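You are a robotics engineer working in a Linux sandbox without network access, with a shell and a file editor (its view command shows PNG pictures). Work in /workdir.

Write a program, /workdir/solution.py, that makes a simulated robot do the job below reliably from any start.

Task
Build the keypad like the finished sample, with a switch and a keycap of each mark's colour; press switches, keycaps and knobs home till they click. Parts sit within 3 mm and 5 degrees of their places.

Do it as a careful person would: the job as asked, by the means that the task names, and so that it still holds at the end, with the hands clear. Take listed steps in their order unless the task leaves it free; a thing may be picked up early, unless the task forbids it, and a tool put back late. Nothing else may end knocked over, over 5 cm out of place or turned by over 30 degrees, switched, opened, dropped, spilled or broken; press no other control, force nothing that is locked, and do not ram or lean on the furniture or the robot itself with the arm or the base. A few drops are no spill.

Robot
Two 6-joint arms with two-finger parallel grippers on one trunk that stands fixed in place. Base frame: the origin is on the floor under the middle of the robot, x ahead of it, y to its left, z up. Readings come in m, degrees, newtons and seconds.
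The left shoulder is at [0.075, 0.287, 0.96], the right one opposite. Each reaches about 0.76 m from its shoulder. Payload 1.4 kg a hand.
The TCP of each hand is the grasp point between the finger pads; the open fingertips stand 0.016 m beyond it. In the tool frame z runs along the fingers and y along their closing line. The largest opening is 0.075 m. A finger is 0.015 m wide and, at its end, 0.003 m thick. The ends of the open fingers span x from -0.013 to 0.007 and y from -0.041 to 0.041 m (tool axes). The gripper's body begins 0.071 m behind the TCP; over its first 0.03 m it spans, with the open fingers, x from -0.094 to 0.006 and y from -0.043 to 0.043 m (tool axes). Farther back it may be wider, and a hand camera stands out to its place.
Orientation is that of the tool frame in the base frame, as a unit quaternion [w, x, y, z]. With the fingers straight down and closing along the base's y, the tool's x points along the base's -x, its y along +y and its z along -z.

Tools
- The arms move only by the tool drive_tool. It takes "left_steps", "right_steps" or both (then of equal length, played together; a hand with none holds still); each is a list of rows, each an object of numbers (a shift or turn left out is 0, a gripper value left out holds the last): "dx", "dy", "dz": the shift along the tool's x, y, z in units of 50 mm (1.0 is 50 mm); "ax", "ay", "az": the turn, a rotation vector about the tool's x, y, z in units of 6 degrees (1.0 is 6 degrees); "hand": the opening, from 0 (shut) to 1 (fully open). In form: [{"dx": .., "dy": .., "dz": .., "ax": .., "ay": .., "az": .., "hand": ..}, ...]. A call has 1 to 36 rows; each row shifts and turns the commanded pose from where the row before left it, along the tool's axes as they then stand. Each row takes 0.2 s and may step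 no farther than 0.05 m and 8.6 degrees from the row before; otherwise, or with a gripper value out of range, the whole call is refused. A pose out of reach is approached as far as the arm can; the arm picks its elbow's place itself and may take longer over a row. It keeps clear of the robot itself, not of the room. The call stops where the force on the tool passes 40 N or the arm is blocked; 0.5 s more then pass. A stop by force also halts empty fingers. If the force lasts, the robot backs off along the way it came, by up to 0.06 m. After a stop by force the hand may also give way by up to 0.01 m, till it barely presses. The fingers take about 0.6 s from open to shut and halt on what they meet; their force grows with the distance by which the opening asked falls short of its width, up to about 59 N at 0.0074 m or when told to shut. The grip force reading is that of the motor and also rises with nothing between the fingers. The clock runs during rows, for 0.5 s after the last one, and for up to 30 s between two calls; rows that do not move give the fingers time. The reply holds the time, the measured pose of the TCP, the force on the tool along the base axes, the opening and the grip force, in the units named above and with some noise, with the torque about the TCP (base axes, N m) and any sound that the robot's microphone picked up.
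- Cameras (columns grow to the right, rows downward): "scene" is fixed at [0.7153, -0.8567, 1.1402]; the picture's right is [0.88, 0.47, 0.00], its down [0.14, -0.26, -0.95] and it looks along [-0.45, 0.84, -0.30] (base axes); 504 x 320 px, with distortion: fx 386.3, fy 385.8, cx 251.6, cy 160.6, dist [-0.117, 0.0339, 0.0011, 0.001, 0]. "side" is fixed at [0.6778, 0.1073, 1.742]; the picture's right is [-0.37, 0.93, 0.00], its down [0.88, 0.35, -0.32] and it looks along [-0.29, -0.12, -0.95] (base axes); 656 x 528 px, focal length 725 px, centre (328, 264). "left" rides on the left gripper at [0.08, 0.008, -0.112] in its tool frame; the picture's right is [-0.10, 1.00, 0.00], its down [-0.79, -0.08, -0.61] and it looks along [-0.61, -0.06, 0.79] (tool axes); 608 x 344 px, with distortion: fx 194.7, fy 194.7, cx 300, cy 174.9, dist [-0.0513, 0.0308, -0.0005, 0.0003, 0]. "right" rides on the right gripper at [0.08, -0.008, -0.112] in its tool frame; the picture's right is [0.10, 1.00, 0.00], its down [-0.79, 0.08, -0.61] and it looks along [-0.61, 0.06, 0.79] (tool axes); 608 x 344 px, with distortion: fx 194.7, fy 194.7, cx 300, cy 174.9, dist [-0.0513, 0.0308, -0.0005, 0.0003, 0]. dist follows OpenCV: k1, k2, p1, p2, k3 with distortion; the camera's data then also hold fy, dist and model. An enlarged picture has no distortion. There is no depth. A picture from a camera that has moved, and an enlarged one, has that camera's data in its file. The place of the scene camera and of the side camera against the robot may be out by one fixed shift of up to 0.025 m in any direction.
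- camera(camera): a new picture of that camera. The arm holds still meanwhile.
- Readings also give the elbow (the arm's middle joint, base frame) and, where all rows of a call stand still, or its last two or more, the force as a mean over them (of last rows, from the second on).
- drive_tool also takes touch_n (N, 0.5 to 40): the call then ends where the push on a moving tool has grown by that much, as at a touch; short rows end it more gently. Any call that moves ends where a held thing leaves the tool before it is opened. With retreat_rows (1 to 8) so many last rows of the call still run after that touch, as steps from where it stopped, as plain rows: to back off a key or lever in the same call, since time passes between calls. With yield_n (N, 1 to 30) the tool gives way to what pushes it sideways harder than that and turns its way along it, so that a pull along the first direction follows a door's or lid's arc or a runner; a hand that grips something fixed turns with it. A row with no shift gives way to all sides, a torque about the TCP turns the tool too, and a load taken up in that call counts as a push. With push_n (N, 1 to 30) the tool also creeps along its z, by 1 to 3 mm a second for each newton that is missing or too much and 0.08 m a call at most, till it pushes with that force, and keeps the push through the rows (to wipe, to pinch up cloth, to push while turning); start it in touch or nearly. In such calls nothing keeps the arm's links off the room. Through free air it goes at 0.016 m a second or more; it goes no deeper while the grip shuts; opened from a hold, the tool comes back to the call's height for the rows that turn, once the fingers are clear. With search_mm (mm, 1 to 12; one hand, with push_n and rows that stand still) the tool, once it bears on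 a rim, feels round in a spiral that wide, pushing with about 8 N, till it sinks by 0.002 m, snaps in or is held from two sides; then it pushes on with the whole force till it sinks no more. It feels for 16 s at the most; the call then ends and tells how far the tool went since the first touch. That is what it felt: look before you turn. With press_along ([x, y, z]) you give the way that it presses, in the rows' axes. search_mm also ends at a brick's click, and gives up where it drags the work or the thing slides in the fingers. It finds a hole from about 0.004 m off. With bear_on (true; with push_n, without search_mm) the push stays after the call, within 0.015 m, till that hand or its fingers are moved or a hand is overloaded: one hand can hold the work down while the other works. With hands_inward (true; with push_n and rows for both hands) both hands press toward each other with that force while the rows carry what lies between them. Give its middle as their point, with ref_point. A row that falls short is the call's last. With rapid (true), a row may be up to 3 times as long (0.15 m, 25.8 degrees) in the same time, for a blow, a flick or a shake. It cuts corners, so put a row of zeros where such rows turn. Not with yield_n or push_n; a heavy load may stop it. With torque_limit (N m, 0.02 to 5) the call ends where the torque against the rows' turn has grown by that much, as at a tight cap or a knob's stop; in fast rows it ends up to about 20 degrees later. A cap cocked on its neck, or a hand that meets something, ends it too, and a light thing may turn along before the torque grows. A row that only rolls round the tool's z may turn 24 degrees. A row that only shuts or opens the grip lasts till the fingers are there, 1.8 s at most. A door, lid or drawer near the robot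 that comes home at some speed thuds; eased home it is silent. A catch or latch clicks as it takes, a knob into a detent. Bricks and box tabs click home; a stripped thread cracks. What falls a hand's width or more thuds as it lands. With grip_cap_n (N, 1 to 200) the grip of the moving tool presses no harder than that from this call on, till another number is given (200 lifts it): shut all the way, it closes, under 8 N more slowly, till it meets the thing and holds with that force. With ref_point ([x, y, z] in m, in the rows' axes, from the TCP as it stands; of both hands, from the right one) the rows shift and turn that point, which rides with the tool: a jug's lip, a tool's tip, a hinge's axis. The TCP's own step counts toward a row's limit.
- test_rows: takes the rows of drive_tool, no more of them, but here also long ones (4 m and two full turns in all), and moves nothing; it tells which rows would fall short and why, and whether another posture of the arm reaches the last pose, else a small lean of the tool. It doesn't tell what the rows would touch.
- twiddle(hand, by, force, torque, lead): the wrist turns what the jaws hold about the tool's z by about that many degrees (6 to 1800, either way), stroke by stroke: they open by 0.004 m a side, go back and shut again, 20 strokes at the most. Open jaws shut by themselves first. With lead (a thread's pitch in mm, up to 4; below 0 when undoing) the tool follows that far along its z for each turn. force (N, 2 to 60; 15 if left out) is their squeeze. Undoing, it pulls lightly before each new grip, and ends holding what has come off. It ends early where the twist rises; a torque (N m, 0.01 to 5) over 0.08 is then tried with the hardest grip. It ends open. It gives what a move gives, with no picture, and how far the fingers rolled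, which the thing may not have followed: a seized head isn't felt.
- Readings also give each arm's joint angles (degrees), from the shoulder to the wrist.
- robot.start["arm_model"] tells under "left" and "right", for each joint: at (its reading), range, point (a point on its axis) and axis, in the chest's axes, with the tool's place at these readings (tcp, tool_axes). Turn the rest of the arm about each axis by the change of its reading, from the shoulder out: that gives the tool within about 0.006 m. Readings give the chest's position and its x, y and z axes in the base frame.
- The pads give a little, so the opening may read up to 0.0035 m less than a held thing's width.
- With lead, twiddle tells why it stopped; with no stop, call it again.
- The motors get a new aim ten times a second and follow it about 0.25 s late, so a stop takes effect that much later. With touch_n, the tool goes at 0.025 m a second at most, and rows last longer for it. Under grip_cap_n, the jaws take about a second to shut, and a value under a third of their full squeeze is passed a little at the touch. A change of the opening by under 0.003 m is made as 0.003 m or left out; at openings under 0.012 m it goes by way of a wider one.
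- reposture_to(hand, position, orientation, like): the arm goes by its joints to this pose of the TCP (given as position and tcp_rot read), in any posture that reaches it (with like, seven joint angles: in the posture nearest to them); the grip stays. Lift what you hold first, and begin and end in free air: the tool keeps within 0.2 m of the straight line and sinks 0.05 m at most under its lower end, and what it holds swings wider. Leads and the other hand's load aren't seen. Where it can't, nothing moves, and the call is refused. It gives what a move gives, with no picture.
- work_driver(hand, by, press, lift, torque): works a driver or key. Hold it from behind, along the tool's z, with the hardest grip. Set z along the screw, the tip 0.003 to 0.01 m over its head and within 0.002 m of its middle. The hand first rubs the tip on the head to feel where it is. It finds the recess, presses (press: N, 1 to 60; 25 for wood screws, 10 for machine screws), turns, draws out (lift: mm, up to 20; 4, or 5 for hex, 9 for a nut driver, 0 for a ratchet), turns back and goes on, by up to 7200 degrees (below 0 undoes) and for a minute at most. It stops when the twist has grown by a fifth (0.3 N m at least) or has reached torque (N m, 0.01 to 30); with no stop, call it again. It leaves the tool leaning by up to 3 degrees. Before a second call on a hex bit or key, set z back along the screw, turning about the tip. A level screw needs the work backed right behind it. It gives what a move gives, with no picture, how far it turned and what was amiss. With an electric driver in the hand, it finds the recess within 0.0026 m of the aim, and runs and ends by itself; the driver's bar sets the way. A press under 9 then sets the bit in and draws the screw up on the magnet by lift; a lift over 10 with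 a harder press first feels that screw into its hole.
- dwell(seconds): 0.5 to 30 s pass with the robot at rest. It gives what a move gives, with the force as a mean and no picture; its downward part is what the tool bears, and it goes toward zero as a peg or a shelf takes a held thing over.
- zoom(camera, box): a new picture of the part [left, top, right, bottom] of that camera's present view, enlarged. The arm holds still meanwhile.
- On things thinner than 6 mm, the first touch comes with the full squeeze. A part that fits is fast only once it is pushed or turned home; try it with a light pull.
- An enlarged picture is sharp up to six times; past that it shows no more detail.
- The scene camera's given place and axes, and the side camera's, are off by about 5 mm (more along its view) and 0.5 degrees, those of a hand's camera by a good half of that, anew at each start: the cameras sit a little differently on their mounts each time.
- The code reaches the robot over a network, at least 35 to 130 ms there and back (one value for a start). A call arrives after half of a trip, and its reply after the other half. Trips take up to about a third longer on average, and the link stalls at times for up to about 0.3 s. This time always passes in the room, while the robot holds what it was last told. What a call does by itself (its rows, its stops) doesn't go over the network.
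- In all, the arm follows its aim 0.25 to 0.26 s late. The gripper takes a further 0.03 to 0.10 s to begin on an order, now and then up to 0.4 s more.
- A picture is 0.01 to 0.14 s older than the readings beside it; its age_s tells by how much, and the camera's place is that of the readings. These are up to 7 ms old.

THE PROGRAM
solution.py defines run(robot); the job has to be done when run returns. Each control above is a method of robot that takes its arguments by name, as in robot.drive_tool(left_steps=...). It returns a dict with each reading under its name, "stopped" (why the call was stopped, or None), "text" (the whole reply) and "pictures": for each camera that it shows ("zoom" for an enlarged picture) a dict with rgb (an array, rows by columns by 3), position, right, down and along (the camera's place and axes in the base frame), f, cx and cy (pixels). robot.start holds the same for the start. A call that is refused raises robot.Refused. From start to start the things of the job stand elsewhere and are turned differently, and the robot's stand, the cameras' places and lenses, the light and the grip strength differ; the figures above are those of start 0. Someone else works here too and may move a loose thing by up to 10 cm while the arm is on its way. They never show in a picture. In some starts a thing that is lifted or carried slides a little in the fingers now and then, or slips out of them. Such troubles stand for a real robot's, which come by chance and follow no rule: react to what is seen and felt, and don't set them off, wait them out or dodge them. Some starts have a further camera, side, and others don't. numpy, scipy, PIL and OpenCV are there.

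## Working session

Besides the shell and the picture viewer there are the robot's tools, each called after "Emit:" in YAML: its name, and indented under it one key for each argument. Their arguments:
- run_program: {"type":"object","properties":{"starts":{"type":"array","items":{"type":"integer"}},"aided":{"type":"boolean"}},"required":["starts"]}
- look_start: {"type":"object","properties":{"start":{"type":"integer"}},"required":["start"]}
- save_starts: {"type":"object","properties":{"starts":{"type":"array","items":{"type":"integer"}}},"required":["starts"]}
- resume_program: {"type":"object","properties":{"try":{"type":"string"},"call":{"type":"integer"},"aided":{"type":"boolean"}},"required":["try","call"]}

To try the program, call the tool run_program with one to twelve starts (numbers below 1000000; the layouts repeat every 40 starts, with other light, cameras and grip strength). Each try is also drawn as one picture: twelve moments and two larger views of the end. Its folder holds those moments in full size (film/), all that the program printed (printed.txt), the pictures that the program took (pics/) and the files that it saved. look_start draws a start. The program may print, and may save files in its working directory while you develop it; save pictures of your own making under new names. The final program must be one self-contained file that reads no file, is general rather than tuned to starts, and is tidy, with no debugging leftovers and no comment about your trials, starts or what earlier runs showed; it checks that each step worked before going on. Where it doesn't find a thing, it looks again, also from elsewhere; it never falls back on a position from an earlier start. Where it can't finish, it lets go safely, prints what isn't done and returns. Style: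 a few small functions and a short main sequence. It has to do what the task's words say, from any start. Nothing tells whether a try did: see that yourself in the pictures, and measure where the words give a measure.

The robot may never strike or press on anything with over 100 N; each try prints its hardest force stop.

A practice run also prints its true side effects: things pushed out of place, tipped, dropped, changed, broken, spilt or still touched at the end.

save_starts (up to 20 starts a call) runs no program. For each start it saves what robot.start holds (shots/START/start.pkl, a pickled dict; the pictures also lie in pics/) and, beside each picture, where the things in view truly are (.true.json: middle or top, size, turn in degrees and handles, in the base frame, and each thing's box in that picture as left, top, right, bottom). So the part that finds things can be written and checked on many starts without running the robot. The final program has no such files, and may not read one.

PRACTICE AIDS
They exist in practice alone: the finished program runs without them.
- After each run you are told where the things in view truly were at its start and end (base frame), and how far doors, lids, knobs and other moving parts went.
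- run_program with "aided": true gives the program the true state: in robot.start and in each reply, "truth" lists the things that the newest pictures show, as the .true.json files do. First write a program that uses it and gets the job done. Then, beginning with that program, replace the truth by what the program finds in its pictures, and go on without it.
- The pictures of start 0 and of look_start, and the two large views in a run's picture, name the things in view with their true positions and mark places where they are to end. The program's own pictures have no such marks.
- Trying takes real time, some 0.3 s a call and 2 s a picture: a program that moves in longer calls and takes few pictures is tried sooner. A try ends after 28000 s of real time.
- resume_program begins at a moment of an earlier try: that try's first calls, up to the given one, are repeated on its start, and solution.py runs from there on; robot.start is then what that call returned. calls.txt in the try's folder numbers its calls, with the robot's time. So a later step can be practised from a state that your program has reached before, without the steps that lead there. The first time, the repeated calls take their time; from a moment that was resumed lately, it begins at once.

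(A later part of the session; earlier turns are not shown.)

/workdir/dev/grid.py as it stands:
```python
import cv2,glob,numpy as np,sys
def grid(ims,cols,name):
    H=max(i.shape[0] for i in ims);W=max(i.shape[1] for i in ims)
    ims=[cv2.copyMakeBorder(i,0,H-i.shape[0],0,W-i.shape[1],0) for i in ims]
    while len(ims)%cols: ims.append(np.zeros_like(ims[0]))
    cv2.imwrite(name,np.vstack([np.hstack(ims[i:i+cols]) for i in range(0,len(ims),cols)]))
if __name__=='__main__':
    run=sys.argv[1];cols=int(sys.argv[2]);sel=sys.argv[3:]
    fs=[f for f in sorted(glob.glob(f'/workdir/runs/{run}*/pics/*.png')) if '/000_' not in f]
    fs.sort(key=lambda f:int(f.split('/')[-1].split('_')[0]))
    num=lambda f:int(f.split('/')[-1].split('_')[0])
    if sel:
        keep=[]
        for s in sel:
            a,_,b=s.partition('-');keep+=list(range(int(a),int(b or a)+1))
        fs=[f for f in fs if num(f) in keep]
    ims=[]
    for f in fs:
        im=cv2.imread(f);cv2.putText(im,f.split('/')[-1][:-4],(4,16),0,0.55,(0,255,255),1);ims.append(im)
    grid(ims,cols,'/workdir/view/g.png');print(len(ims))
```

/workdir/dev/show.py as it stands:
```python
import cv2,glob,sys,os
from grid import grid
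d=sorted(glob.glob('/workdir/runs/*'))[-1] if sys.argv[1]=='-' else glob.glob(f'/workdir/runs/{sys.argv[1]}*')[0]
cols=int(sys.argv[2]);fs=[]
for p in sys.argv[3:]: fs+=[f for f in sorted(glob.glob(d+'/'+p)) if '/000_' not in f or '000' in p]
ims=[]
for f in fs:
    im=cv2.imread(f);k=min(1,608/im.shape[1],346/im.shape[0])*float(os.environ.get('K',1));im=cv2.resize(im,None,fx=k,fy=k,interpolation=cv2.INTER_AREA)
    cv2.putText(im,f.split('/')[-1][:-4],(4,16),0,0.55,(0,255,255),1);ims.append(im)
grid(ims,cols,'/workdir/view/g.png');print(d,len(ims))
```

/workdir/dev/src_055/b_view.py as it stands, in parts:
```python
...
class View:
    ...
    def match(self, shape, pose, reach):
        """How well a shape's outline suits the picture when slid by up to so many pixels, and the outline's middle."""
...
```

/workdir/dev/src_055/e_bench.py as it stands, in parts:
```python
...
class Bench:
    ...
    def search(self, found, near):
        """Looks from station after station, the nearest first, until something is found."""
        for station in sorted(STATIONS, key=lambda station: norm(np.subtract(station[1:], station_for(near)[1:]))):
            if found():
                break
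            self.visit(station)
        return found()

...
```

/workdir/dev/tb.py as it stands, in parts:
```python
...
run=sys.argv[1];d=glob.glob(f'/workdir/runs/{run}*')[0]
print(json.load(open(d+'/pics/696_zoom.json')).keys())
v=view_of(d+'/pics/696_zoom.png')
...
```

Emit:
run_program:
  starts: [12015,12018,12023,12029,480007,480011,480025,480031,480033,480036]

```text
start 12015: the program ran to its end; ended at 1190 s after 665 calls; force stops 0; side effects: none; picture: runs/058_start12015/film.png
truly, at the start (base frame, m): keypad case middle [0.57, -0.08, 0.768], turned -90.0 degrees; keypad bezel middle [0.508, -0.056, 0.754], turned -91.0 degrees; green key switch middle [0.424, -0.001, 0.758], turned 107.0 degrees; green keycap middle [0.454, -0.334, 0.755], turned -138.0 degrees; red key switch middle [0.428, 0.251, 0.758], turned 18.0 degrees; red keycap middle [0.536, -0.198, 0.755], turned -87.0 degrees; blue key switch middle [0.406, 0.04, 0.758], turned -35.0 degrees; blue keycap middle [0.437, -0.071, 0.755], turned 23.0 degrees; yellow key switch middle [0.491, 0.295, 0.758], turned 3.0 degrees; yellow keycap middle [0.629, 0.009, 0.755], turned -18.0 degrees; purple key switch middle [0.458, 0.014, 0.758], turned 102.0 degrees; purple keycap middle [0.555, -0.275, 0.755], turned 110.0 degrees; orange key switch middle [0.47, 0.243, 0.758], turned -97.0 degrees; orange keycap middle [0.552, -0.33, 0.755], turned 69.0 degrees; brass knob middle [0.447, -0.189, 0.758], turned 146.0 degrees; brass knob middle [0.396, -0.231, 0.758], turned 138.0 degrees
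truly, at the end (base frame, m): keypad case middle [0.494, -0.229, 0.768], turned -149.0 degrees; keypad bezel middle [0.494, -0.23, 0.77], turned -149.0 degrees; green key switch middle [0.535, -0.205, 0.769], turned 120.0 degrees; green keycap middle [0.535, -0.205, 0.777], turned -60.0 degrees; red key switch middle [0.519, -0.215, 0.769], turned 31.0 degrees; red keycap middle [0.519, -0.215, 0.777], turned 121.0 degrees; blue key switch middle [0.502, -0.224, 0.769], turned -61.0 degrees; blue keycap middle [0.502, -0.224, 0.777], turned 31.0 degrees; yellow key switch middle [0.486, -0.234, 0.769], turned 31.0 degrees; yellow keycap middle [0.486, -0.234, 0.777], turned -59.0 degrees; purple key switch middle [0.47, -0.244, 0.769], turned 120.0 degrees; purple keycap middle [0.47, -0.244, 0.777], turned 121.0 degrees; orange key switch middle [0.453, -0.254, 0.769], turned -59.0 degrees; orange keycap middle [0.453, -0.254, 0.777], turned -149.0 degrees; brass knob middle [0.559, -0.19, 0.782], turned 45.0 degrees; brass knob middle [0.429, -0.268, 0.782], turned -69.0 degrees

start 12018: the program ran to its end; ended at 1237 s after 665 calls; force stops 0; side effects: none; picture: runs/058_start12018/film.png
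truly, at the start (base frame, m): keypad case middle [0.534, -0.113, 0.768], turned -100.0 degrees; keypad bezel middle [0.405, 0.02, 0.754], turned -90.0 degrees; green key switch middle [0.435, 0.172, 0.758], turned 113.0 degrees; green keycap middle [0.521, 0.032, 0.755], turned -3.0 degrees; red key switch middle [0.405, 0.247, 0.758], turned 74.0 degrees; red keycap middle [0.433, -0.195, 0.755], turned -151.0 degrees; blue key switch middle [0.357, 0.009, 0.758], turned -8.0 degrees; blue keycap middle [0.34, 0.161, 0.755], turned 29.0 degrees; yellow key switch middle [0.433, -0.113, 0.758], turned 160.0 degrees; yellow keycap middle [0.552, 0.097, 0.755], turned 156.0 degrees; purple key switch middle [0.371, -0.135, 0.758], turned 8.0 degrees; purple keycap middle [0.457, 0.008, 0.755], turned 33.0 degrees; orange key switch middle [0.357, 0.077, 0.758], turned -76.0 degrees; orange keycap middle [0.467, 0.049, 0.755], turned -67.0 degrees; brass knob middle [0.477, 0.1, 0.758], turned 155.0 degrees; brass knob middle [0.394, -0.276, 0.758], turned 42.0 degrees
truly, at the end (base frame, m): keypad case middle [0.495, -0.165, 0.768], turned -84.0 degrees; keypad bezel middle [0.494, -0.165, 0.77], turned 96.0 degrees; green key switch middle [0.49, -0.117, 0.769], turned 5.0 degrees; green keycap middle [0.49, -0.117, 0.777], turned -174.0 degrees; red key switch middle [0.492, -0.136, 0.769], turned -83.0 degrees; red keycap middle [0.492, -0.136, 0.777], turned -174.0 degrees; blue key switch middle [0.494, -0.155, 0.769], turned -85.0 degrees; blue keycap middle [0.494, -0.155, 0.777], turned -174.0 degrees; yellow key switch middle [0.496, -0.174, 0.769], turned 96.0 degrees; yellow keycap middle [0.496, -0.174, 0.777], turned 6.0 degrees; purple key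 switch middle [0.498, -0.193, 0.769], turned -85.0 degrees; purple keycap middle [0.498, -0.193, 0.777], turned -85.0 degrees; orange key switch middle [0.499, -0.212, 0.769], turned -174.0 degrees; orange keycap middle [0.499, -0.212, 0.777], turned 95.0 degrees; brass knob middle [0.487, -0.089, 0.782], turned 128.0 degrees; brass knob middle [0.502, -0.24, 0.782], turned 30.0 degrees
green switch: it is not where it was seen

start 12023: the program ran to its end; ended at 2114 s after 1070 calls; force stops 1, the hardest at 40 N; side effects: kp knob1 on the floor; picture: runs/058_start12023/film.png
truly, at the start (base frame, m): keypad case middle [0.534, 0.088, 0.768], turned 90.0 degrees; keypad bezel middle [0.455, 0.07, 0.754], turned -90.0 degrees; green key switch middle [0.467, 0.245, 0.758], turned 162.0 degrees; green keycap middle [0.653, 0.147, 0.755], turned -14.0 degrees; red key switch middle [0.416, 0.296, 0.758], turned -120.0 degrees; red keycap middle [0.625, -0.085, 0.755], turned -39.0 degrees; blue key switch middle [0.412, 0.198, 0.758], turned -150.0 degrees; blue keycap middle [0.463, -0.064, 0.755], turned -176.0 degrees; yellow key switch middle [0.488, 0.33, 0.758], turned 60.0 degrees; yellow keycap middle [0.396, -0.034, 0.755], turned 85.0 degrees; purple key switch middle [0.4, 0.024, 0.758], turned 67.0 degrees; purple keycap middle [0.621, -0.195, 0.755], turned -15.0 degrees; orange key switch middle [0.445, 0.336, 0.758], turned -5.0 degrees; orange keycap middle [0.552, -0.153, 0.755], turned 11.0 degrees; brass knob middle [0.508, -0.085, 0.758], turned 134.0 degrees; brass knob middle [0.42, -0.096, 0.758], turned 153.0 degrees
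truly, at the end (base frame, m): keypad case middle [0.419, 0.283, 0.768], turned 86.0 degrees; keypad bezel middle [0.42, 0.282, 0.77], turned 86.0 degrees; green key switch middle [0.416, 0.235, 0.769], turned 86.0 degrees; green keycap middle [0.416, 0.235, 0.777], turned 176.0 degrees; red key switch middle [0.417, 0.254, 0.769], turned -94.0 degrees; red keycap middle [0.417, 0.254, 0.777], turned 86.0 degrees; blue key switch middle [0.419, 0.273, 0.769], turned 176.0 degrees; blue keycap middle [0.419, 0.273, 0.777], turned -4.0 degrees; yellow key switch middle [0.42, 0.292, 0.769], turned -94.0 degrees; yellow keycap middle [0.42, 0.292, 0.777], turned 176.0 degrees; purple key switch middle [0.421, 0.311, 0.769], turned 176.0 degrees; purple keycap middle [0.421, 0.311, 0.777], turned -4.0 degrees; orange key switch middle [0.423, 0.33, 0.769], turned -4.0 degrees; orange keycap middle [0.423, 0.33, 0.777], turned 176.0 degrees; brass knob middle [0.414, 0.207, 0.782], turned -110.0 degrees; brass knob middle [-0.87, 0.719, 0.01], turned -36.0 degrees
red keycap: it is not where it was seen
red keycap: it is not where it was seen
red keycap: it is not where it was seen
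red keycap: it is not where it was seen
red keycap: it slipped out of the fingers
brass knob: it is not in its seat
brass knob: it is not to be seen
brass knob: it is not to be seen
brass knob: it is not to be seen
brass knob: it is not to be seen
Not done: brass knob

start 12029: the program ran to its end; ended at 1246 s after 690 calls; force stops 0; side effects: none; picture: runs/058_start12029/film.png
truly, at the start (base frame, m): keypad case middle [0.499, 0.076, 0.768], turned -92.0 degrees; keypad bezel middle [0.405, 0.07, 0.754], turned -90.0 degrees; green key switch middle [0.576, 0.139, 0.758], turned 126.0 degrees; green keycap middle [0.571, 0.073, 0.755], turned 145.0 degrees; red key switch middle [0.373, 0.315, 0.758], turned 32.0 degrees; red keycap middle [0.401, -0.125, 0.755], turned -115.0 degrees; blue key switch middle [0.417, 0.457, 0.758], turned 13.0 degrees; blue keycap middle [0.431, -0.069, 0.755], turned 41.0 degrees; yellow key switch middle [0.514, -0.08, 0.758], turned 172.0 degrees; yellow keycap middle [0.368, 0.237, 0.755], turned -163.0 degrees; purple key switch middle [0.349, 0.116, 0.758], turned 166.0 degrees; purple keycap middle [0.586, -0.064, 0.755], turned -80.0 degrees; orange key switch middle [0.42, 0.353, 0.758], turned 61.0 degrees; orange keycap middle [0.444, 0.137, 0.755], turned 68.0 degrees; brass knob middle [0.474, -0.081, 0.758], turned 142.0 degrees; brass knob middle [0.396, -0.19, 0.758], turned 172.0 degrees
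truly, at the end (base frame, m): keypad case middle [0.428, 0.282, 0.768], turned -92.0 degrees; keypad bezel middle [0.428, 0.283, 0.77], turned -92.0 degrees; green key switch middle [0.43, 0.33, 0.769], turned 89.0 degrees; green keycap middle [0.43, 0.33, 0.777], turned 88.0 degrees; red key switch middle [0.429, 0.311, 0.769], turned -92.0 degrees; red keycap middle [0.429, 0.311, 0.777], turned 178.0 degrees; blue key switch middle [0.429, 0.292, 0.769], turned -93.0 degrees; blue keycap middle [0.429, 0.292, 0.777], turned -2.0 degrees; yellow key switch middle [0.428, 0.273, 0.769], turned 178.0 degrees; yellow keycap middle [0.428, 0.273, 0.777], turned 178.0 degrees; purple key switch middle [0.427, 0.254, 0.769], turned 88.0 degrees; purple keycap middle [0.427, 0.254, 0.777], turned 178.0 degrees; orange key switch middle [0.426, 0.235, 0.769], turned -92.0 degrees; orange keycap middle [0.426, 0.235, 0.777], turned 88.0 degrees; brass knob middle [0.425, 0.206, 0.782], turned 79.0 degrees; brass knob middle [0.431, 0.358, 0.782], turned 108.0 degrees

start 480007: the program ran to its end; ended at 1260 s after 668 calls; force stops 1, the hardest at 40 N; side effects: none; picture: runs/058_start480007/film.png
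truly, at the start (base frame, m): keypad case middle [0.564, 0.029, 0.768], turned -89.0 degrees; keypad bezel middle [0.492, 0.021, 0.754], turned -93.0 degrees; green key switch middle [0.488, 0.224, 0.758], turned 63.0 degrees; green keycap middle [0.627, 0.06, 0.755], turned 54.0 degrees; red key switch middle [0.439, 0.305, 0.758], turned -172.0 degrees; red keycap middle [0.535, -0.23, 0.755], turned -15.0 degrees; blue key switch middle [0.525, -0.106, 0.758], turned 110.0 degrees; blue keycap middle [0.418, -0.075, 0.755], turned 30.0 degrees; yellow key switch middle [0.631, 0.115, 0.758], turned 138.0 degrees; yellow keycap middle [0.417, -0.033, 0.755], turned -53.0 degrees; purple key switch middle [0.476, 0.331, 0.758], turned 114.0 degrees; purple keycap middle [0.383, 0.048, 0.755], turned -44.0 degrees; orange key switch middle [0.429, 0.36, 0.758], turned 83.0 degrees; orange keycap middle [0.644, -0.078, 0.755], turned -75.0 degrees; brass knob middle [0.63, -0.033, 0.758], turned 28.0 degrees; brass knob middle [0.534, -0.149, 0.758], turned -24.0 degrees
truly, at the end (base frame, m): keypad case middle [0.411, 0.176, 0.768], turned -90.0 degrees; keypad bezel middle [0.411, 0.175, 0.77], turned -90.0 degrees; green key switch middle [0.411, 0.224, 0.769], turned 0.0 degrees; green keycap middle [0.411, 0.224, 0.777], turned 0.0 degrees; red key switch middle [0.411, 0.205, 0.769], turned 90.0 degrees; red keycap middle [0.411, 0.205, 0.777], turned 180.0 degrees; blue key switch middle [0.411, 0.186, 0.769], turned -90.0 degrees; blue keycap middle [0.411, 0.186, 0.777], turned 0.0 degrees; yellow key switch middle [0.411, 0.166, 0.769], turned 0.0 degrees; yellow keycap middle [0.411, 0.166, 0.777], turned 0.0 degrees; purple key switch middle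 [0.411, 0.147, 0.768], turned 0.0 degrees; purple keycap middle [0.411, 0.147, 0.777], turned 0.0 degrees; orange key switch middle [0.411, 0.128, 0.769], turned 90.0 degrees; orange keycap middle [0.411, 0.128, 0.777], turned 179.0 degrees; brass knob middle [0.411, 0.252, 0.782], turned -121.0 degrees; brass knob middle [0.411, 0.1, 0.782], turned -174.0 degrees
yellow switch: it is not where it was seen
yellow switch: it is not where it was seen
yellow switch: it is not where it was seen
yellow switch: it is not where it was seen

start 480011: the program ran to its end; ended at 1301 s after 700 calls; force stops 0; side effects: none; picture: runs/058_start480011/film.png
truly, at the start (base frame, m): keypad case middle [0.575, 0.075, 0.768], turned -92.0 degrees; keypad bezel middle [0.469, 0.103, 0.754], turned -91.0 degrees; green key switch middle [0.458, 0.319, 0.758], turned -85.0 degrees; green keycap middle [0.516, -0.075, 0.755], turned 97.0 degrees; red key switch middle [0.483, 0.269, 0.758], turned 124.0 degrees; red keycap middle [0.549, -0.194, 0.755], turned 131.0 degrees; blue key switch middle [0.522, 0.104, 0.758], turned 127.0 degrees; blue keycap middle [0.448, -0.017, 0.755], turned 77.0 degrees; yellow key switch middle [0.497, 0.355, 0.758], turned -142.0 degrees; yellow keycap middle [0.595, -0.05, 0.755], turned 81.0 degrees; purple key switch middle [0.516, -0.023, 0.758], turned 153.0 degrees; purple keycap middle [0.415, -0.141, 0.755], turned -154.0 degrees; orange key switch middle [0.411, -0.064, 0.758], turned 79.0 degrees; orange keycap middle [0.636, -0.018, 0.755], turned 57.0 degrees; brass knob middle [0.464, 0.223, 0.758], turned -95.0 degrees; brass knob middle [0.486, -0.181, 0.758], turned -60.0 degrees
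truly, at the end (base frame, m): keypad case middle [0.444, 0.301, 0.768], turned -94.0 degrees; keypad bezel middle [0.444, 0.3, 0.77], turned -94.0 degrees; green key switch middle [0.447, 0.348, 0.769], turned 178.0 degrees; green keycap middle [0.447, 0.348, 0.777], turned -3.0 degrees; red key switch middle [0.446, 0.329, 0.769], turned -5.0 degrees; red keycap middle [0.446, 0.329, 0.777], turned -4.0 degrees; blue key switch middle [0.444, 0.31, 0.769], turned -6.0 degrees; blue keycap middle [0.444, 0.31, 0.777], turned 86.0 degrees; yellow key switch middle [0.443, 0.291, 0.769], turned 86.0 degrees; yellow keycap middle [0.443, 0.291, 0.777], turned -94.0 degrees; purple key switch middle [0.442, 0.272, 0.769], turned 86.0 degrees; purple keycap middle [0.442, 0.272, 0.777], turned 176.0 degrees; orange key switch middle [0.44, 0.253, 0.769], turned -2.0 degrees; orange keycap middle [0.44, 0.253, 0.777], turned 86.0 degrees; brass knob middle [0.449, 0.376, 0.782], turned 173.0 degrees; brass knob middle [0.438, 0.225, 0.782], turned -121.0 degrees

start 480025: the program ran to its end; ended at 1331 s after 701 calls; force stops 0; side effects: none; picture: runs/058_start480025/film.png
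truly, at the start (base frame, m): keypad case middle [0.571, 0.062, 0.768], turned 81.0 degrees; keypad bezel middle [0.405, 0.07, 0.754], turned -90.0 degrees; green key switch middle [0.356, 0.429, 0.758], turned -39.0 degrees; green keycap middle [0.439, -0.105, 0.755], turned 73.0 degrees; red key switch middle [0.377, 0.234, 0.758], turned -161.0 degrees; red keycap middle [0.424, -0.184, 0.755], turned 145.0 degrees; blue key switch middle [0.406, 0.373, 0.758], turned 9.0 degrees; blue keycap middle [0.397, 0.196, 0.755], turned -134.0 degrees; yellow key switch middle [0.386, 0.301, 0.758], turned 6.0 degrees; yellow keycap middle [0.422, -0.062, 0.755], turned -41.0 degrees; purple key switch middle [0.53, 0.444, 0.758], turned -70.0 degrees; purple keycap middle [0.475, 0.049, 0.755], turned 163.0 degrees; orange key switch middle [0.473, 0.141, 0.758], turned -2.0 degrees; orange keycap middle [0.578, -0.152, 0.755], turned -39.0 degrees; brass knob middle [0.536, -0.084, 0.758], turned 179.0 degrees; brass knob middle [0.355, 0.136, 0.758], turned -49.0 degrees
truly, at the end (base frame, m): keypad case middle [0.477, 0.095, 0.768], turned 91.0 degrees; keypad bezel middle [0.476, 0.095, 0.77], turned -89.0 degrees; green key switch middle [0.478, 0.047, 0.768], turned 92.0 degrees; green keycap middle [0.478, 0.047, 0.777], turned 2.0 degrees; red key switch middle [0.478, 0.066, 0.768], turned -88.0 degrees; red keycap middle [0.478, 0.066, 0.777], turned 91.0 degrees; blue key switch middle [0.477, 0.085, 0.769], turned -179.0 degrees; blue keycap middle [0.477, 0.085, 0.777], turned -179.0 degrees; yellow key switch middle [0.477, 0.104, 0.769], turned 90.0 degrees; yellow keycap middle [0.477, 0.104, 0.777], turned -88.0 degrees; purple key switch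 middle [0.476, 0.123, 0.769], turned -89.0 degrees; purple keycap middle [0.476, 0.123, 0.777], turned 92.0 degrees; orange key switch middle [0.476, 0.143, 0.769], turned -177.0 degrees; orange keycap middle [0.476, 0.143, 0.777], turned -88.0 degrees; brass knob middle [0.475, 0.171, 0.782], turned 18.0 degrees; brass knob middle [0.479, 0.019, 0.782], turned -48.0 degrees
purple switch: it is not to be seen
green keycap: the case is not where it was seen

start 480031: the program ran to its end; ended at 1320 s after 683 calls; force stops 0; side effects: none; picture: runs/058_start480031/film.png
truly, at the start (base frame, m): keypad case middle [0.616, -0.015, 0.768], turned -77.0 degrees; keypad bezel middle [0.455, -0.03, 0.754], turned -90.0 degrees; green key switch middle [0.386, 0.085, 0.758], turned -104.0 degrees; green keycap middle [0.653, -0.193, 0.755], turned 92.0 degrees; red key switch middle [0.38, -0.042, 0.758], turned -91.0 degrees; red keycap middle [0.525, -0.13, 0.755], turned -12.0 degrees; blue key switch middle [0.493, 0.287, 0.758], turned -62.0 degrees; blue keycap middle [0.462, -0.168, 0.755], turned -16.0 degrees; yellow key switch middle [0.489, 0.151, 0.758], turned 82.0 degrees; yellow keycap middle [0.519, -0.184, 0.755], turned -13.0 degrees; purple key switch middle [0.483, 0.201, 0.758], turned -15.0 degrees; purple keycap middle [0.537, -0.024, 0.755], turned 176.0 degrees; orange key switch middle [0.544, 0.034, 0.758], turned -74.0 degrees; orange keycap middle [0.564, -0.316, 0.755], turned 74.0 degrees; brass knob middle [0.615, -0.142, 0.758], turned -47.0 degrees; brass knob middle [0.452, -0.241, 0.758], turned 41.0 degrees
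truly, at the end (base frame, m): keypad case middle [0.413, 0.195, 0.768], turned -100.0 degrees; keypad bezel middle [0.413, 0.195, 0.77], turned -100.0 degrees; green key switch middle [0.421, 0.242, 0.769], turned 171.0 degrees; green keycap middle [0.421, 0.242, 0.777], turned -99.0 degrees; red key switch middle [0.418, 0.223, 0.769], turned -100.0 degrees; red keycap middle [0.418, 0.223, 0.777], turned -9.0 degrees; blue key switch middle [0.415, 0.205, 0.769], turned 169.0 degrees; blue keycap middle [0.415, 0.205, 0.777], turned 171.0 degrees; yellow key switch middle [0.412, 0.186, 0.769], turned 79.0 degrees; yellow keycap middle [0.412, 0.186, 0.777], turned -9.0 degrees; purple key switch middle [0.408, 0.167, 0.769], turned -99.0 degrees; purple keycap middle [0.408, 0.167, 0.777], turned 81.0 degrees; orange key switch middle [0.405, 0.148, 0.769], turned 170.0 degrees; orange keycap middle [0.405, 0.148, 0.777], turned -10.0 degrees; brass knob middle [0.4, 0.12, 0.782], turned 172.0 degrees; brass knob middle [0.426, 0.27, 0.782], turned -115.0 degrees
case: the place is empty after all

start 480033: the program ran to its end; ended at 1229 s after 663 calls; force stops 0; side effects: none; picture: runs/058_start480033/film.png
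truly, at the start (base frame, m): keypad case middle [0.542, 0.035, 0.768], turned -85.0 degrees; keypad bezel middle [0.455, 0.07, 0.754], turned -90.0 degrees; green key switch middle [0.567, 0.158, 0.758], turned -62.0 degrees; green keycap middle [0.382, 0.108, 0.755], turned -8.0 degrees; red key switch middle [0.485, 0.413, 0.758], turned 160.0 degrees; red keycap middle [0.649, -0.126, 0.755], turned -93.0 degrees; blue key switch middle [0.423, 0.258, 0.758], turned 123.0 degrees; blue keycap middle [0.618, -0.031, 0.755], turned -121.0 degrees; yellow key switch middle [0.489, 0.219, 0.758], turned -142.0 degrees; yellow keycap middle [0.456, -0.054, 0.755], turned 40.0 degrees; purple key switch middle [0.495, 0.366, 0.758], turned -151.0 degrees; purple keycap middle [0.635, 0.073, 0.755], turned 81.0 degrees; orange key switch middle [0.628, 0.131, 0.758], turned 98.0 degrees; orange keycap middle [0.404, -0.203, 0.755], turned -133.0 degrees; brass knob middle [0.406, 0.007, 0.758], turned -108.0 degrees; brass knob middle [0.461, -0.114, 0.758], turned -170.0 degrees
truly, at the end (base frame, m): keypad case middle [0.415, 0.286, 0.768], turned -87.0 degrees; keypad bezel middle [0.415, 0.287, 0.77], turned -87.0 degrees; green key switch middle [0.412, 0.334, 0.769], turned 5.0 degrees; green keycap middle [0.412, 0.334, 0.777], turned 4.0 degrees; red key switch middle [0.414, 0.315, 0.768], turned 94.0 degrees; red keycap middle [0.414, 0.315, 0.777], turned -177.0 degrees; blue key switch middle [0.415, 0.296, 0.769], turned 4.0 degrees; blue keycap middle [0.415, 0.296, 0.777], turned 4.0 degrees; yellow key switch middle [0.416, 0.277, 0.768], turned 94.0 degrees; yellow keycap middle [0.416, 0.277, 0.777], turned 3.0 degrees; purple key switch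 middle [0.417, 0.258, 0.769], turned -176.0 degrees; purple keycap middle [0.417, 0.258, 0.777], turned -87.0 degrees; orange key switch middle [0.418, 0.239, 0.769], turned -86.0 degrees; orange keycap middle [0.418, 0.239, 0.777], turned -86.0 degrees; brass knob middle [0.42, 0.21, 0.782], turned -95.0 degrees; brass knob middle [0.411, 0.362, 0.782], turned 132.0 degrees

start 480036: the program ran to its end; ended at 964 s after 504 calls; force stops 0; side effects: none; picture: runs/058_start480036/film.png
truly, at the start (base frame, m): keypad case middle [0.468, 0.051, 0.768], turned 84.0 degrees; keypad bezel middle [0.313, 0.051, 0.754], turned -90.0 degrees; green key switch middle [0.41, 0.017, 0.758], turned -5.0 degrees; green keycap middle [0.331, -0.177, 0.755], turned -120.0 degrees; red key switch middle [0.479, 0.229, 0.758], turned 10.0 degrees; red keycap middle [0.268, -0.173, 0.755], turned -83.0 degrees; blue key switch middle [0.24, 0.141, 0.758], turned -117.0 degrees; blue keycap middle [0.255, 0.069, 0.755], turned 18.0 degrees; yellow key switch middle [0.399, 0.083, 0.758], turned 125.0 degrees; yellow keycap middle [0.339, -0.088, 0.755], turned 21.0 degrees; purple key switch middle [0.386, 0.16, 0.758], turned 44.0 degrees; purple keycap middle [0.255, -0.217, 0.755], turned -92.0 degrees; orange key switch middle [0.327, 0.278, 0.758], turned 80.0 degrees; orange keycap middle [0.422, -0.133, 0.755], turned 180.0 degrees; brass knob middle [0.363, 0.007, 0.758], turned 0.0 degrees; brass knob middle [0.395, -0.079, 0.758], turned -66.0 degrees
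truly, at the end (base frame, m): keypad case middle [0.468, 0.051, 0.768], turned 84.0 degrees; keypad bezel middle [0.468, 0.052, 0.77], turned -96.0 degrees; green key switch middle [0.463, 0.004, 0.769], turned -97.0 degrees; green keycap middle [0.463, 0.004, 0.777], turned -6.0 degrees; red key switch middle [0.465, 0.023, 0.769], turned -97.0 degrees; red keycap middle [0.465, 0.023, 0.777], turned -96.0 degrees; blue key switch middle [0.467, 0.042, 0.769], turned 84.0 degrees; blue keycap middle [0.467, 0.042, 0.777], turned -6.0 degrees; yellow key switch middle [0.469, 0.061, 0.768], turned 84.0 degrees; yellow keycap middle [0.469, 0.061, 0.777], turned 84.0 degrees; purple key switch middle [0.471, 0.08, 0.769], turned -6.0 degrees; purple keycap middle [0.471, 0.08, 0.777], turned 84.0 degrees; orange key switch middle [0.473, 0.099, 0.769], turned 83.0 degrees; orange keycap middle [0.473, 0.099, 0.777], turned -6.0 degrees; brass knob middle [0.46, -0.024, 0.782], turned 127.0 degrees; brass knob middle [0.476, 0.127, 0.782], turned -28.0 degrees
```

```bash
cd /workdir; ls runs/058_start12023/pics | tr '\n' ' ' | sed 's/_zoom.json//g; s/[0-9]*_zoom.png//g'; echo; ls runs/058_start12023/film; cat runs/058_start12023/printed.txt | tail -8; printf "import sys; sys.path.insert(0,'/workdir/dev')\nimport wrap\nrun=wrap.run\n" > /workdir/solution.py
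```

```text
000_left.json 000_left.png 000_right.json 000_right.png 000_scene.json 000_scene.png 000_side.json 000_side.png 003  006  008  010  012  015  017  019  021  024  028  031  033  035  037  040  042  044  048  051  054  057  059  062  064  079  081  085  087  090  092  1003  1005  1008  1011  1013  1017  1020  1022  1025  1027  1030  1032  1035  1037  1040  1042  1044  1046  1048  1050  1053  1055  1057  1059  105  1062  1064  1066  1068  1070  1072  1074  1076  1078  1080  1082  1084  1086  108  1090  1092  1094  1096  1098  1100  1102  1104  1106  1108  1110  1112  1114  1116  1118  111  1120  1122  1125  1128  1130  1132  1134  1136  113  125  128  131  133  136  148  151  154  156  158  171  173  177  179  191  194  197  199  201  203  216  218  221  223  225  237  240  243  245  257  259  262  265  278  280  283  285  287  289  301  303  306  309  320  323  326  328  332  334  336  338  346  348  350  352  358  361  364  366  370  372  374  376  384  386  388  390  396  398  402  404  406  408  412  414  416  418  426  428  430  432  438  440  444  446  448  452  454  456  458  460  468  470  472  474  480  482  486  488  492  494  496  498  505  507  510  512  518  520  523  525  529  531  533  536  543  545  547  549  555  557  560  563  565  567  570  572  580  582  585  587  589  601  604  606  608  610  615  617  620  622  628  631  634  637  639  642  644  646  649  651  653  656  658  661  664  666  669  671  673  676  678  681  683  686  688  690  692  703  706  709  711  713  717  719  721  723  729  731  734  736  738  743  745  747  749  755  757  760  762  764  768  770  772  774  781  784  787  789  801  804  806  808  812  815  817  819  825  828  831  833  845  848  850  856  858  860  862  868  870  873  875  877  881  883  885  893  896  898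  901  903  914  917  919  923  925  927  929  932  938  942  944  946  948  956  959  962  964  976  980  982  984  986  988  992  994  996  
00_0s.png
01_69s.png
02_123s.png
03_203s.png
04_316s.png
05_495s.png
06_761s.png
07_946s.png
08_1167s.png
09_1441s.png
10_1782s.png
11_2114s.png
red keycap: it is not where it was seen
red keycap: it slipped out of the fingers
brass knob: it is not in its seat
brass knob: it is not to be seen
brass knob: it is not to be seen
brass knob: it is not to be seen
brass knob: it is not to be seen
Not done: brass knob
```

Emit:
run_program:
  starts: [12023,12036]

```text
start 12023: the program ran to its end; ended at 1523 s after 803 calls; force stops 0; side effects: none; picture: runs/059_start12023/film.png
truly, at the start (base frame, m): keypad case middle [0.534, 0.088, 0.768], turned 90.0 degrees; keypad bezel middle [0.455, 0.07, 0.754], turned -90.0 degrees; green key switch middle [0.467, 0.245, 0.758], turned 162.0 degrees; green keycap middle [0.653, 0.147, 0.755], turned -14.0 degrees; red key switch middle [0.416, 0.296, 0.758], turned -120.0 degrees; red keycap middle [0.625, -0.085, 0.755], turned -39.0 degrees; blue key switch middle [0.412, 0.198, 0.758], turned -150.0 degrees; blue keycap middle [0.463, -0.064, 0.755], turned -176.0 degrees; yellow key switch middle [0.488, 0.33, 0.758], turned 60.0 degrees; yellow keycap middle [0.396, -0.034, 0.755], turned 85.0 degrees; purple key switch middle [0.4, 0.024, 0.758], turned 67.0 degrees; purple keycap middle [0.621, -0.195, 0.755], turned -15.0 degrees; orange key switch middle [0.445, 0.336, 0.758], turned -5.0 degrees; orange keycap middle [0.552, -0.153, 0.755], turned 11.0 degrees; brass knob middle [0.508, -0.085, 0.758], turned 134.0 degrees; brass knob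 middle [0.42, -0.096, 0.758], turned 153.0 degrees
truly, at the end (base frame, m): keypad case middle [0.427, 0.285, 0.768], turned 89.0 degrees; keypad bezel middle [0.427, 0.285, 0.77], turned 89.0 degrees; green key switch middle [0.426, 0.237, 0.769], turned -3.0 degrees; green keycap middle [0.426, 0.237, 0.777], turned 179.0 degrees; red key switch middle [0.426, 0.256, 0.769], turned -1.0 degrees; red keycap middle [0.426, 0.256, 0.777], turned -90.0 degrees; blue key switch middle [0.427, 0.275, 0.769], turned 179.0 degrees; blue keycap middle [0.427, 0.275, 0.777], turned -1.0 degrees; yellow key switch middle [0.427, 0.294, 0.769], turned 90.0 degrees; yellow keycap middle [0.427, 0.294, 0.777], turned -91.0 degrees; purple key switch middle [0.427, 0.313, 0.769], turned 90.0 degrees; purple keycap middle [0.427, 0.313, 0.777], turned -1.0 degrees; orange key switch middle [0.428, 0.332, 0.769], turned -1.0 degrees; orange keycap middle [0.428, 0.332, 0.777], turned 180.0 degrees; brass knob middle [0.428, 0.361, 0.782], turned -106.0 degrees; brass knob middle [0.425, 0.209, 0.782], turned -89.0 degrees
{'calls': 556, 'relay': 17, 'setbacks': {'case: it is not where it was seen': 1, 'case: the place is empty after all': 1, 'red keycap: it slipped out of the fingers': 1}, 'poke': 6, 'stops': 1} real 917

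start 12036: the program ran to its end; ended at 1047 s after 559 calls; force stops 0; side effects: none; picture: runs/059_start12036/film.png
truly, at the start (base frame, m): keypad case middle [0.468, 0.051, 0.768], turned 84.0 degrees; keypad bezel middle [0.313, 0.051, 0.754], turned -90.0 degrees; green key switch middle [0.41, 0.017, 0.758], turned -5.0 degrees; green keycap middle [0.331, -0.177, 0.755], turned -120.0 degrees; red key switch middle [0.479, 0.229, 0.758], turned 10.0 degrees; red keycap middle [0.268, -0.173, 0.755], turned -83.0 degrees; blue key switch middle [0.24, 0.141, 0.758], turned -117.0 degrees; blue keycap middle [0.255, 0.069, 0.755], turned 18.0 degrees; yellow key switch middle [0.399, 0.083, 0.758], turned 125.0 degrees; yellow keycap middle [0.339, -0.088, 0.755], turned 21.0 degrees; purple key switch middle [0.386, 0.16, 0.758], turned 44.0 degrees; purple keycap middle [0.255, -0.217, 0.755], turned -92.0 degrees; orange key switch middle [0.327, 0.278, 0.758], turned 80.0 degrees; orange keycap middle [0.422, -0.133, 0.755], turned 180.0 degrees; brass knob middle [0.363, 0.007, 0.758], turned 0.0 degrees; brass knob middle [0.395, -0.079, 0.758], turned -66.0 degrees
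truly, at the end (base frame, m): keypad case middle [0.469, -0.013, 0.768], turned 83.0 degrees; keypad bezel middle [0.47, -0.013, 0.77], turned -97.0 degrees; green key switch middle [0.464, -0.06, 0.769], turned 83.0 degrees; green keycap middle [0.464, -0.06, 0.777], turned -7.0 degrees; red key switch middle [0.466, -0.041, 0.769], turned -97.0 degrees; red keycap middle [0.466, -0.041, 0.777], turned -97.0 degrees; blue key switch middle [0.468, -0.022, 0.769], turned -96.0 degrees; blue keycap middle [0.468, -0.022, 0.777], turned -6.0 degrees; yellow key switch middle [0.47, -0.003, 0.769], turned 81.0 degrees; yellow keycap middle [0.47, -0.003, 0.777], turned -97.0 degrees; purple key switch middle [0.473, 0.016, 0.769], turned -6.0 degrees; purple keycap middle [0.473, 0.016, 0.777], turned -97.0 degrees; orange key switch middle [0.475, 0.035, 0.769], turned -5.0 degrees; orange keycap middle [0.475, 0.035, 0.777], turned -97.0 degrees; brass knob middle [0.46, -0.088, 0.782], turned 7.0 degrees; brass knob middle [0.478, 0.063, 0.782], turned 121.0 degrees
{'calls': 368, 'setbacks': {'green switch: the case is not where it was seen': 1}, 'poke': 6, 'relay': 1} real 683
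```

```bash
cd /workdir; cp dev/prog_055.py solution.py; cd dev; K=0.55 python3 show.py 058_start12023 4 'pics/919_*png' 'pics/923_*png' 'pics/925_*png' 'pics/927_*png' 'pics/929_*png' 'pics/932_*png' 'pics/938_*png' 'pics/942_*png' 'pics/944_*png' 'pics/946_*png' 'pics/948_*png' 'pics/956_*png' 'pics/959_*png' 'pics/962_*png' 'pics/964_*png' 'pics/976_*png' 'pics/980_*png' 'pics/982_*png' 'pics/984_*png' 'pics/986_*png'
```

```text
/workdir/runs/058_start12023 20
```

View /workdir/view/g.png

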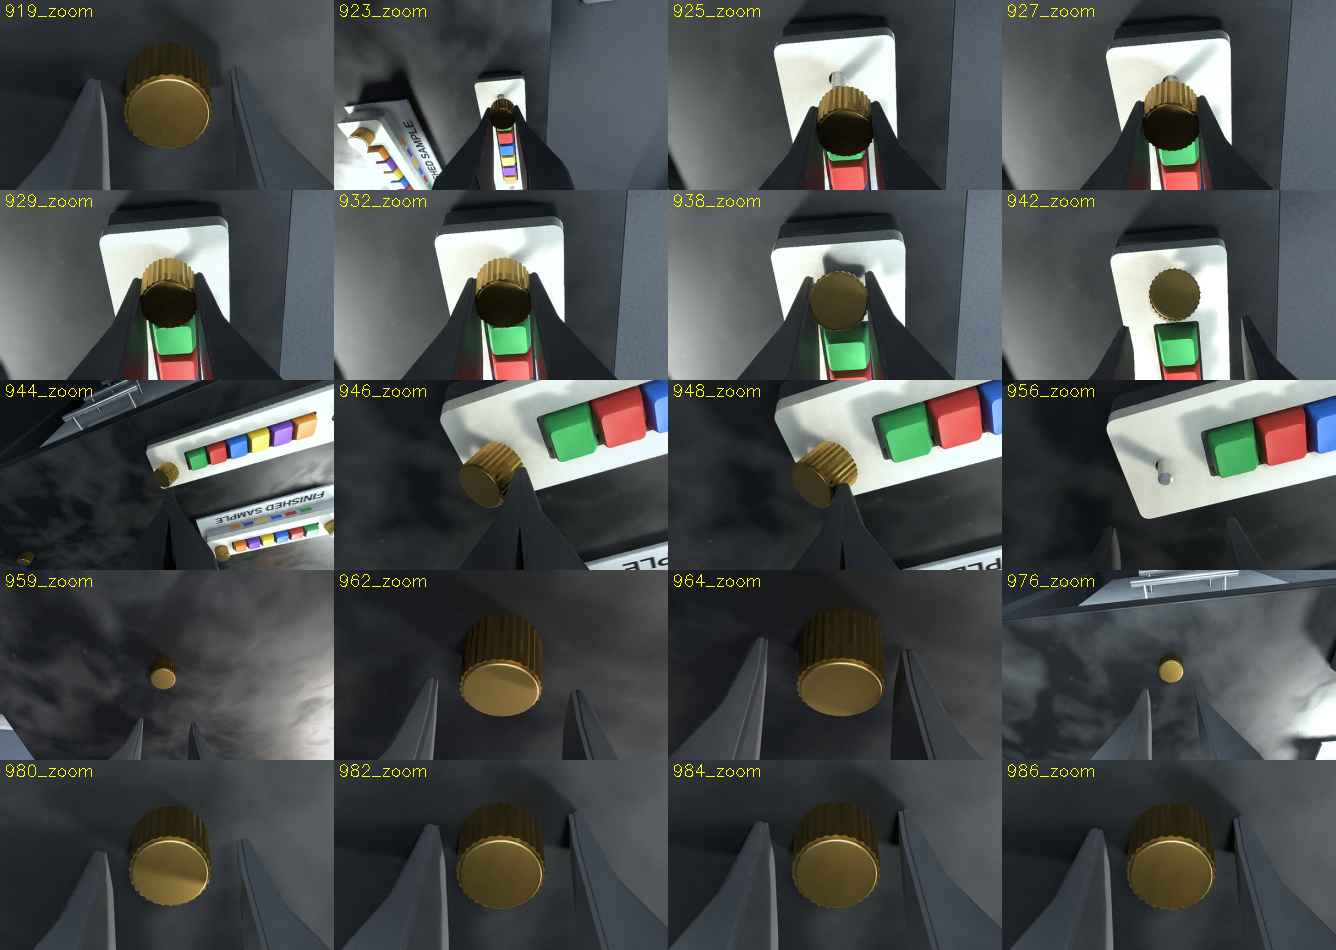

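```bash
cd /workdir; ls runs/056_start12036/pics | grep png | sed 's/_zoom.png//' | sort -n | tail -95 | tr '\n' ' '; echo; sed -n '880,915p' runs/058_start12023/calls.txt | tr '\n' ';'; echo; python3 - <<'EOF'
import re,glob,numpy as np,collections
Q=collections.defaultdict(list)
for f in sorted(glob.glob('/workdir/runs/0[3-5]*/log.txt')):
    kind=None
    for l in open(f):
        m=re.match(r'== \w+ (\w+)',l)
        if m: kind=m[1]
        m=re.search(r'held q([\d.]+)',l)
        if m and kind: Q[kind].append(float(m[1]))
for k,v in Q.items(): print(k,len(v),np.percentile(v,[0.3,1,3,10,50]).round(2))
EOF
```

```text
467 469 475 479 482 484 486 488 490 502 505 507 511 513 515 517 523 526 529 531 533 537 539 541 548 552 555 557 559 563 565 567 569 576 580 583 585 587 595 599 601 603 611 613 616 618 622 624 627 629 631 633 635 637 645 647 650 654 657 659 661 664 666 669 671 674 677 679 682 686 690 692 695 698 700 702 704 706 710 712 715 718 720 731 734 736 739 741 751 754 756 760 763 765 773 
880 1619.1 s zoom;881 1624.4 s drive_tool;882 1624.5 s zoom;883 1628.3 s drive_tool;884 1628.3 s zoom;885 1632.0 s drive_tool;886 1632.1 s zoom;887 1635.8 s drive_tool;888 1639.2 s drive_tool;889 1642.5 s drive_tool;890 1645.9 s drive_tool;891 1649.3 s drive_tool;892 1650.6 s drive_tool;893 1651.6 s drive_tool;894 1651.6 s zoom;895 1657.8 s drive_tool;896 1662.0 s drive_tool;897 1662.0 s zoom;898 1665.5 s drive_tool;899 1668.1 s drive_tool;900 1668.1 s zoom;901 1671.1 s drive_tool;902 1671.2 s zoom;903 1672.2 s drive_tool;904 1674.1 s drive_tool;905 1676.3 s drive_tool;906 1678.5 s drive_tool;907 1679.6 s drive_tool;908 1680.6 s drive_tool;909 1682.0 s drive_tool;910 1684.0 s drive_tool;911 1689.8 s drive_tool;912 1694.0 s drive_tool;913 1694.1 s zoom;914 1696.4 s drive_tool;915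 1697.6 s drive_tool;
switch 1520 [0.23 0.28 0.34 0.51 0.72]
keycap 1510 [0.3  0.38 0.57 0.7  0.85]
bezel 191 [0.58 0.61 0.63 0.75 0.88]
knob 568 [0.34 0.52 0.62 0.67 0.8 ]
```

```bash
cd /workdir/dev; K=0.55 python3 show.py 056_start12036 4 $(for n in 624 627 629 631 633 635 637 645 647 650 654 657 659 661 664 666 669 671 674 677; do echo "pics/${n}_*png"; done)
```

```text
/workdir/runs/056_start12036 20
```

View /workdir/view/g.png

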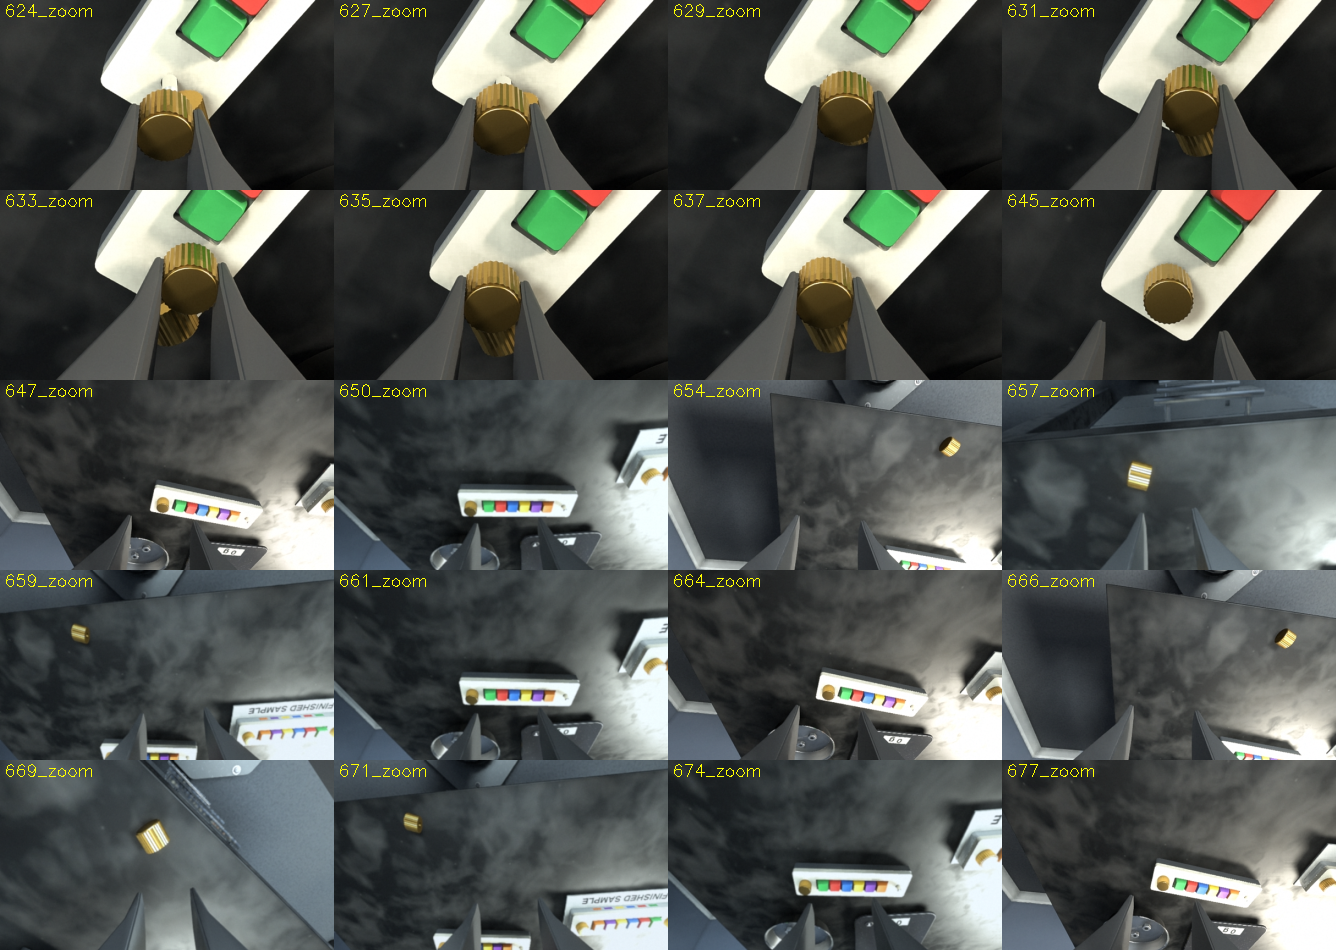

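```bash
cd /workdir/dev; K=0.55 python3 show.py 056_start12036 4 $(for n in 559 563 565 567 569 576 580 583 585 587 595 599 601 603 611 613; do echo "pics/${n}_*png"; done)
```

```text
/workdir/runs/056_start12036 16
```

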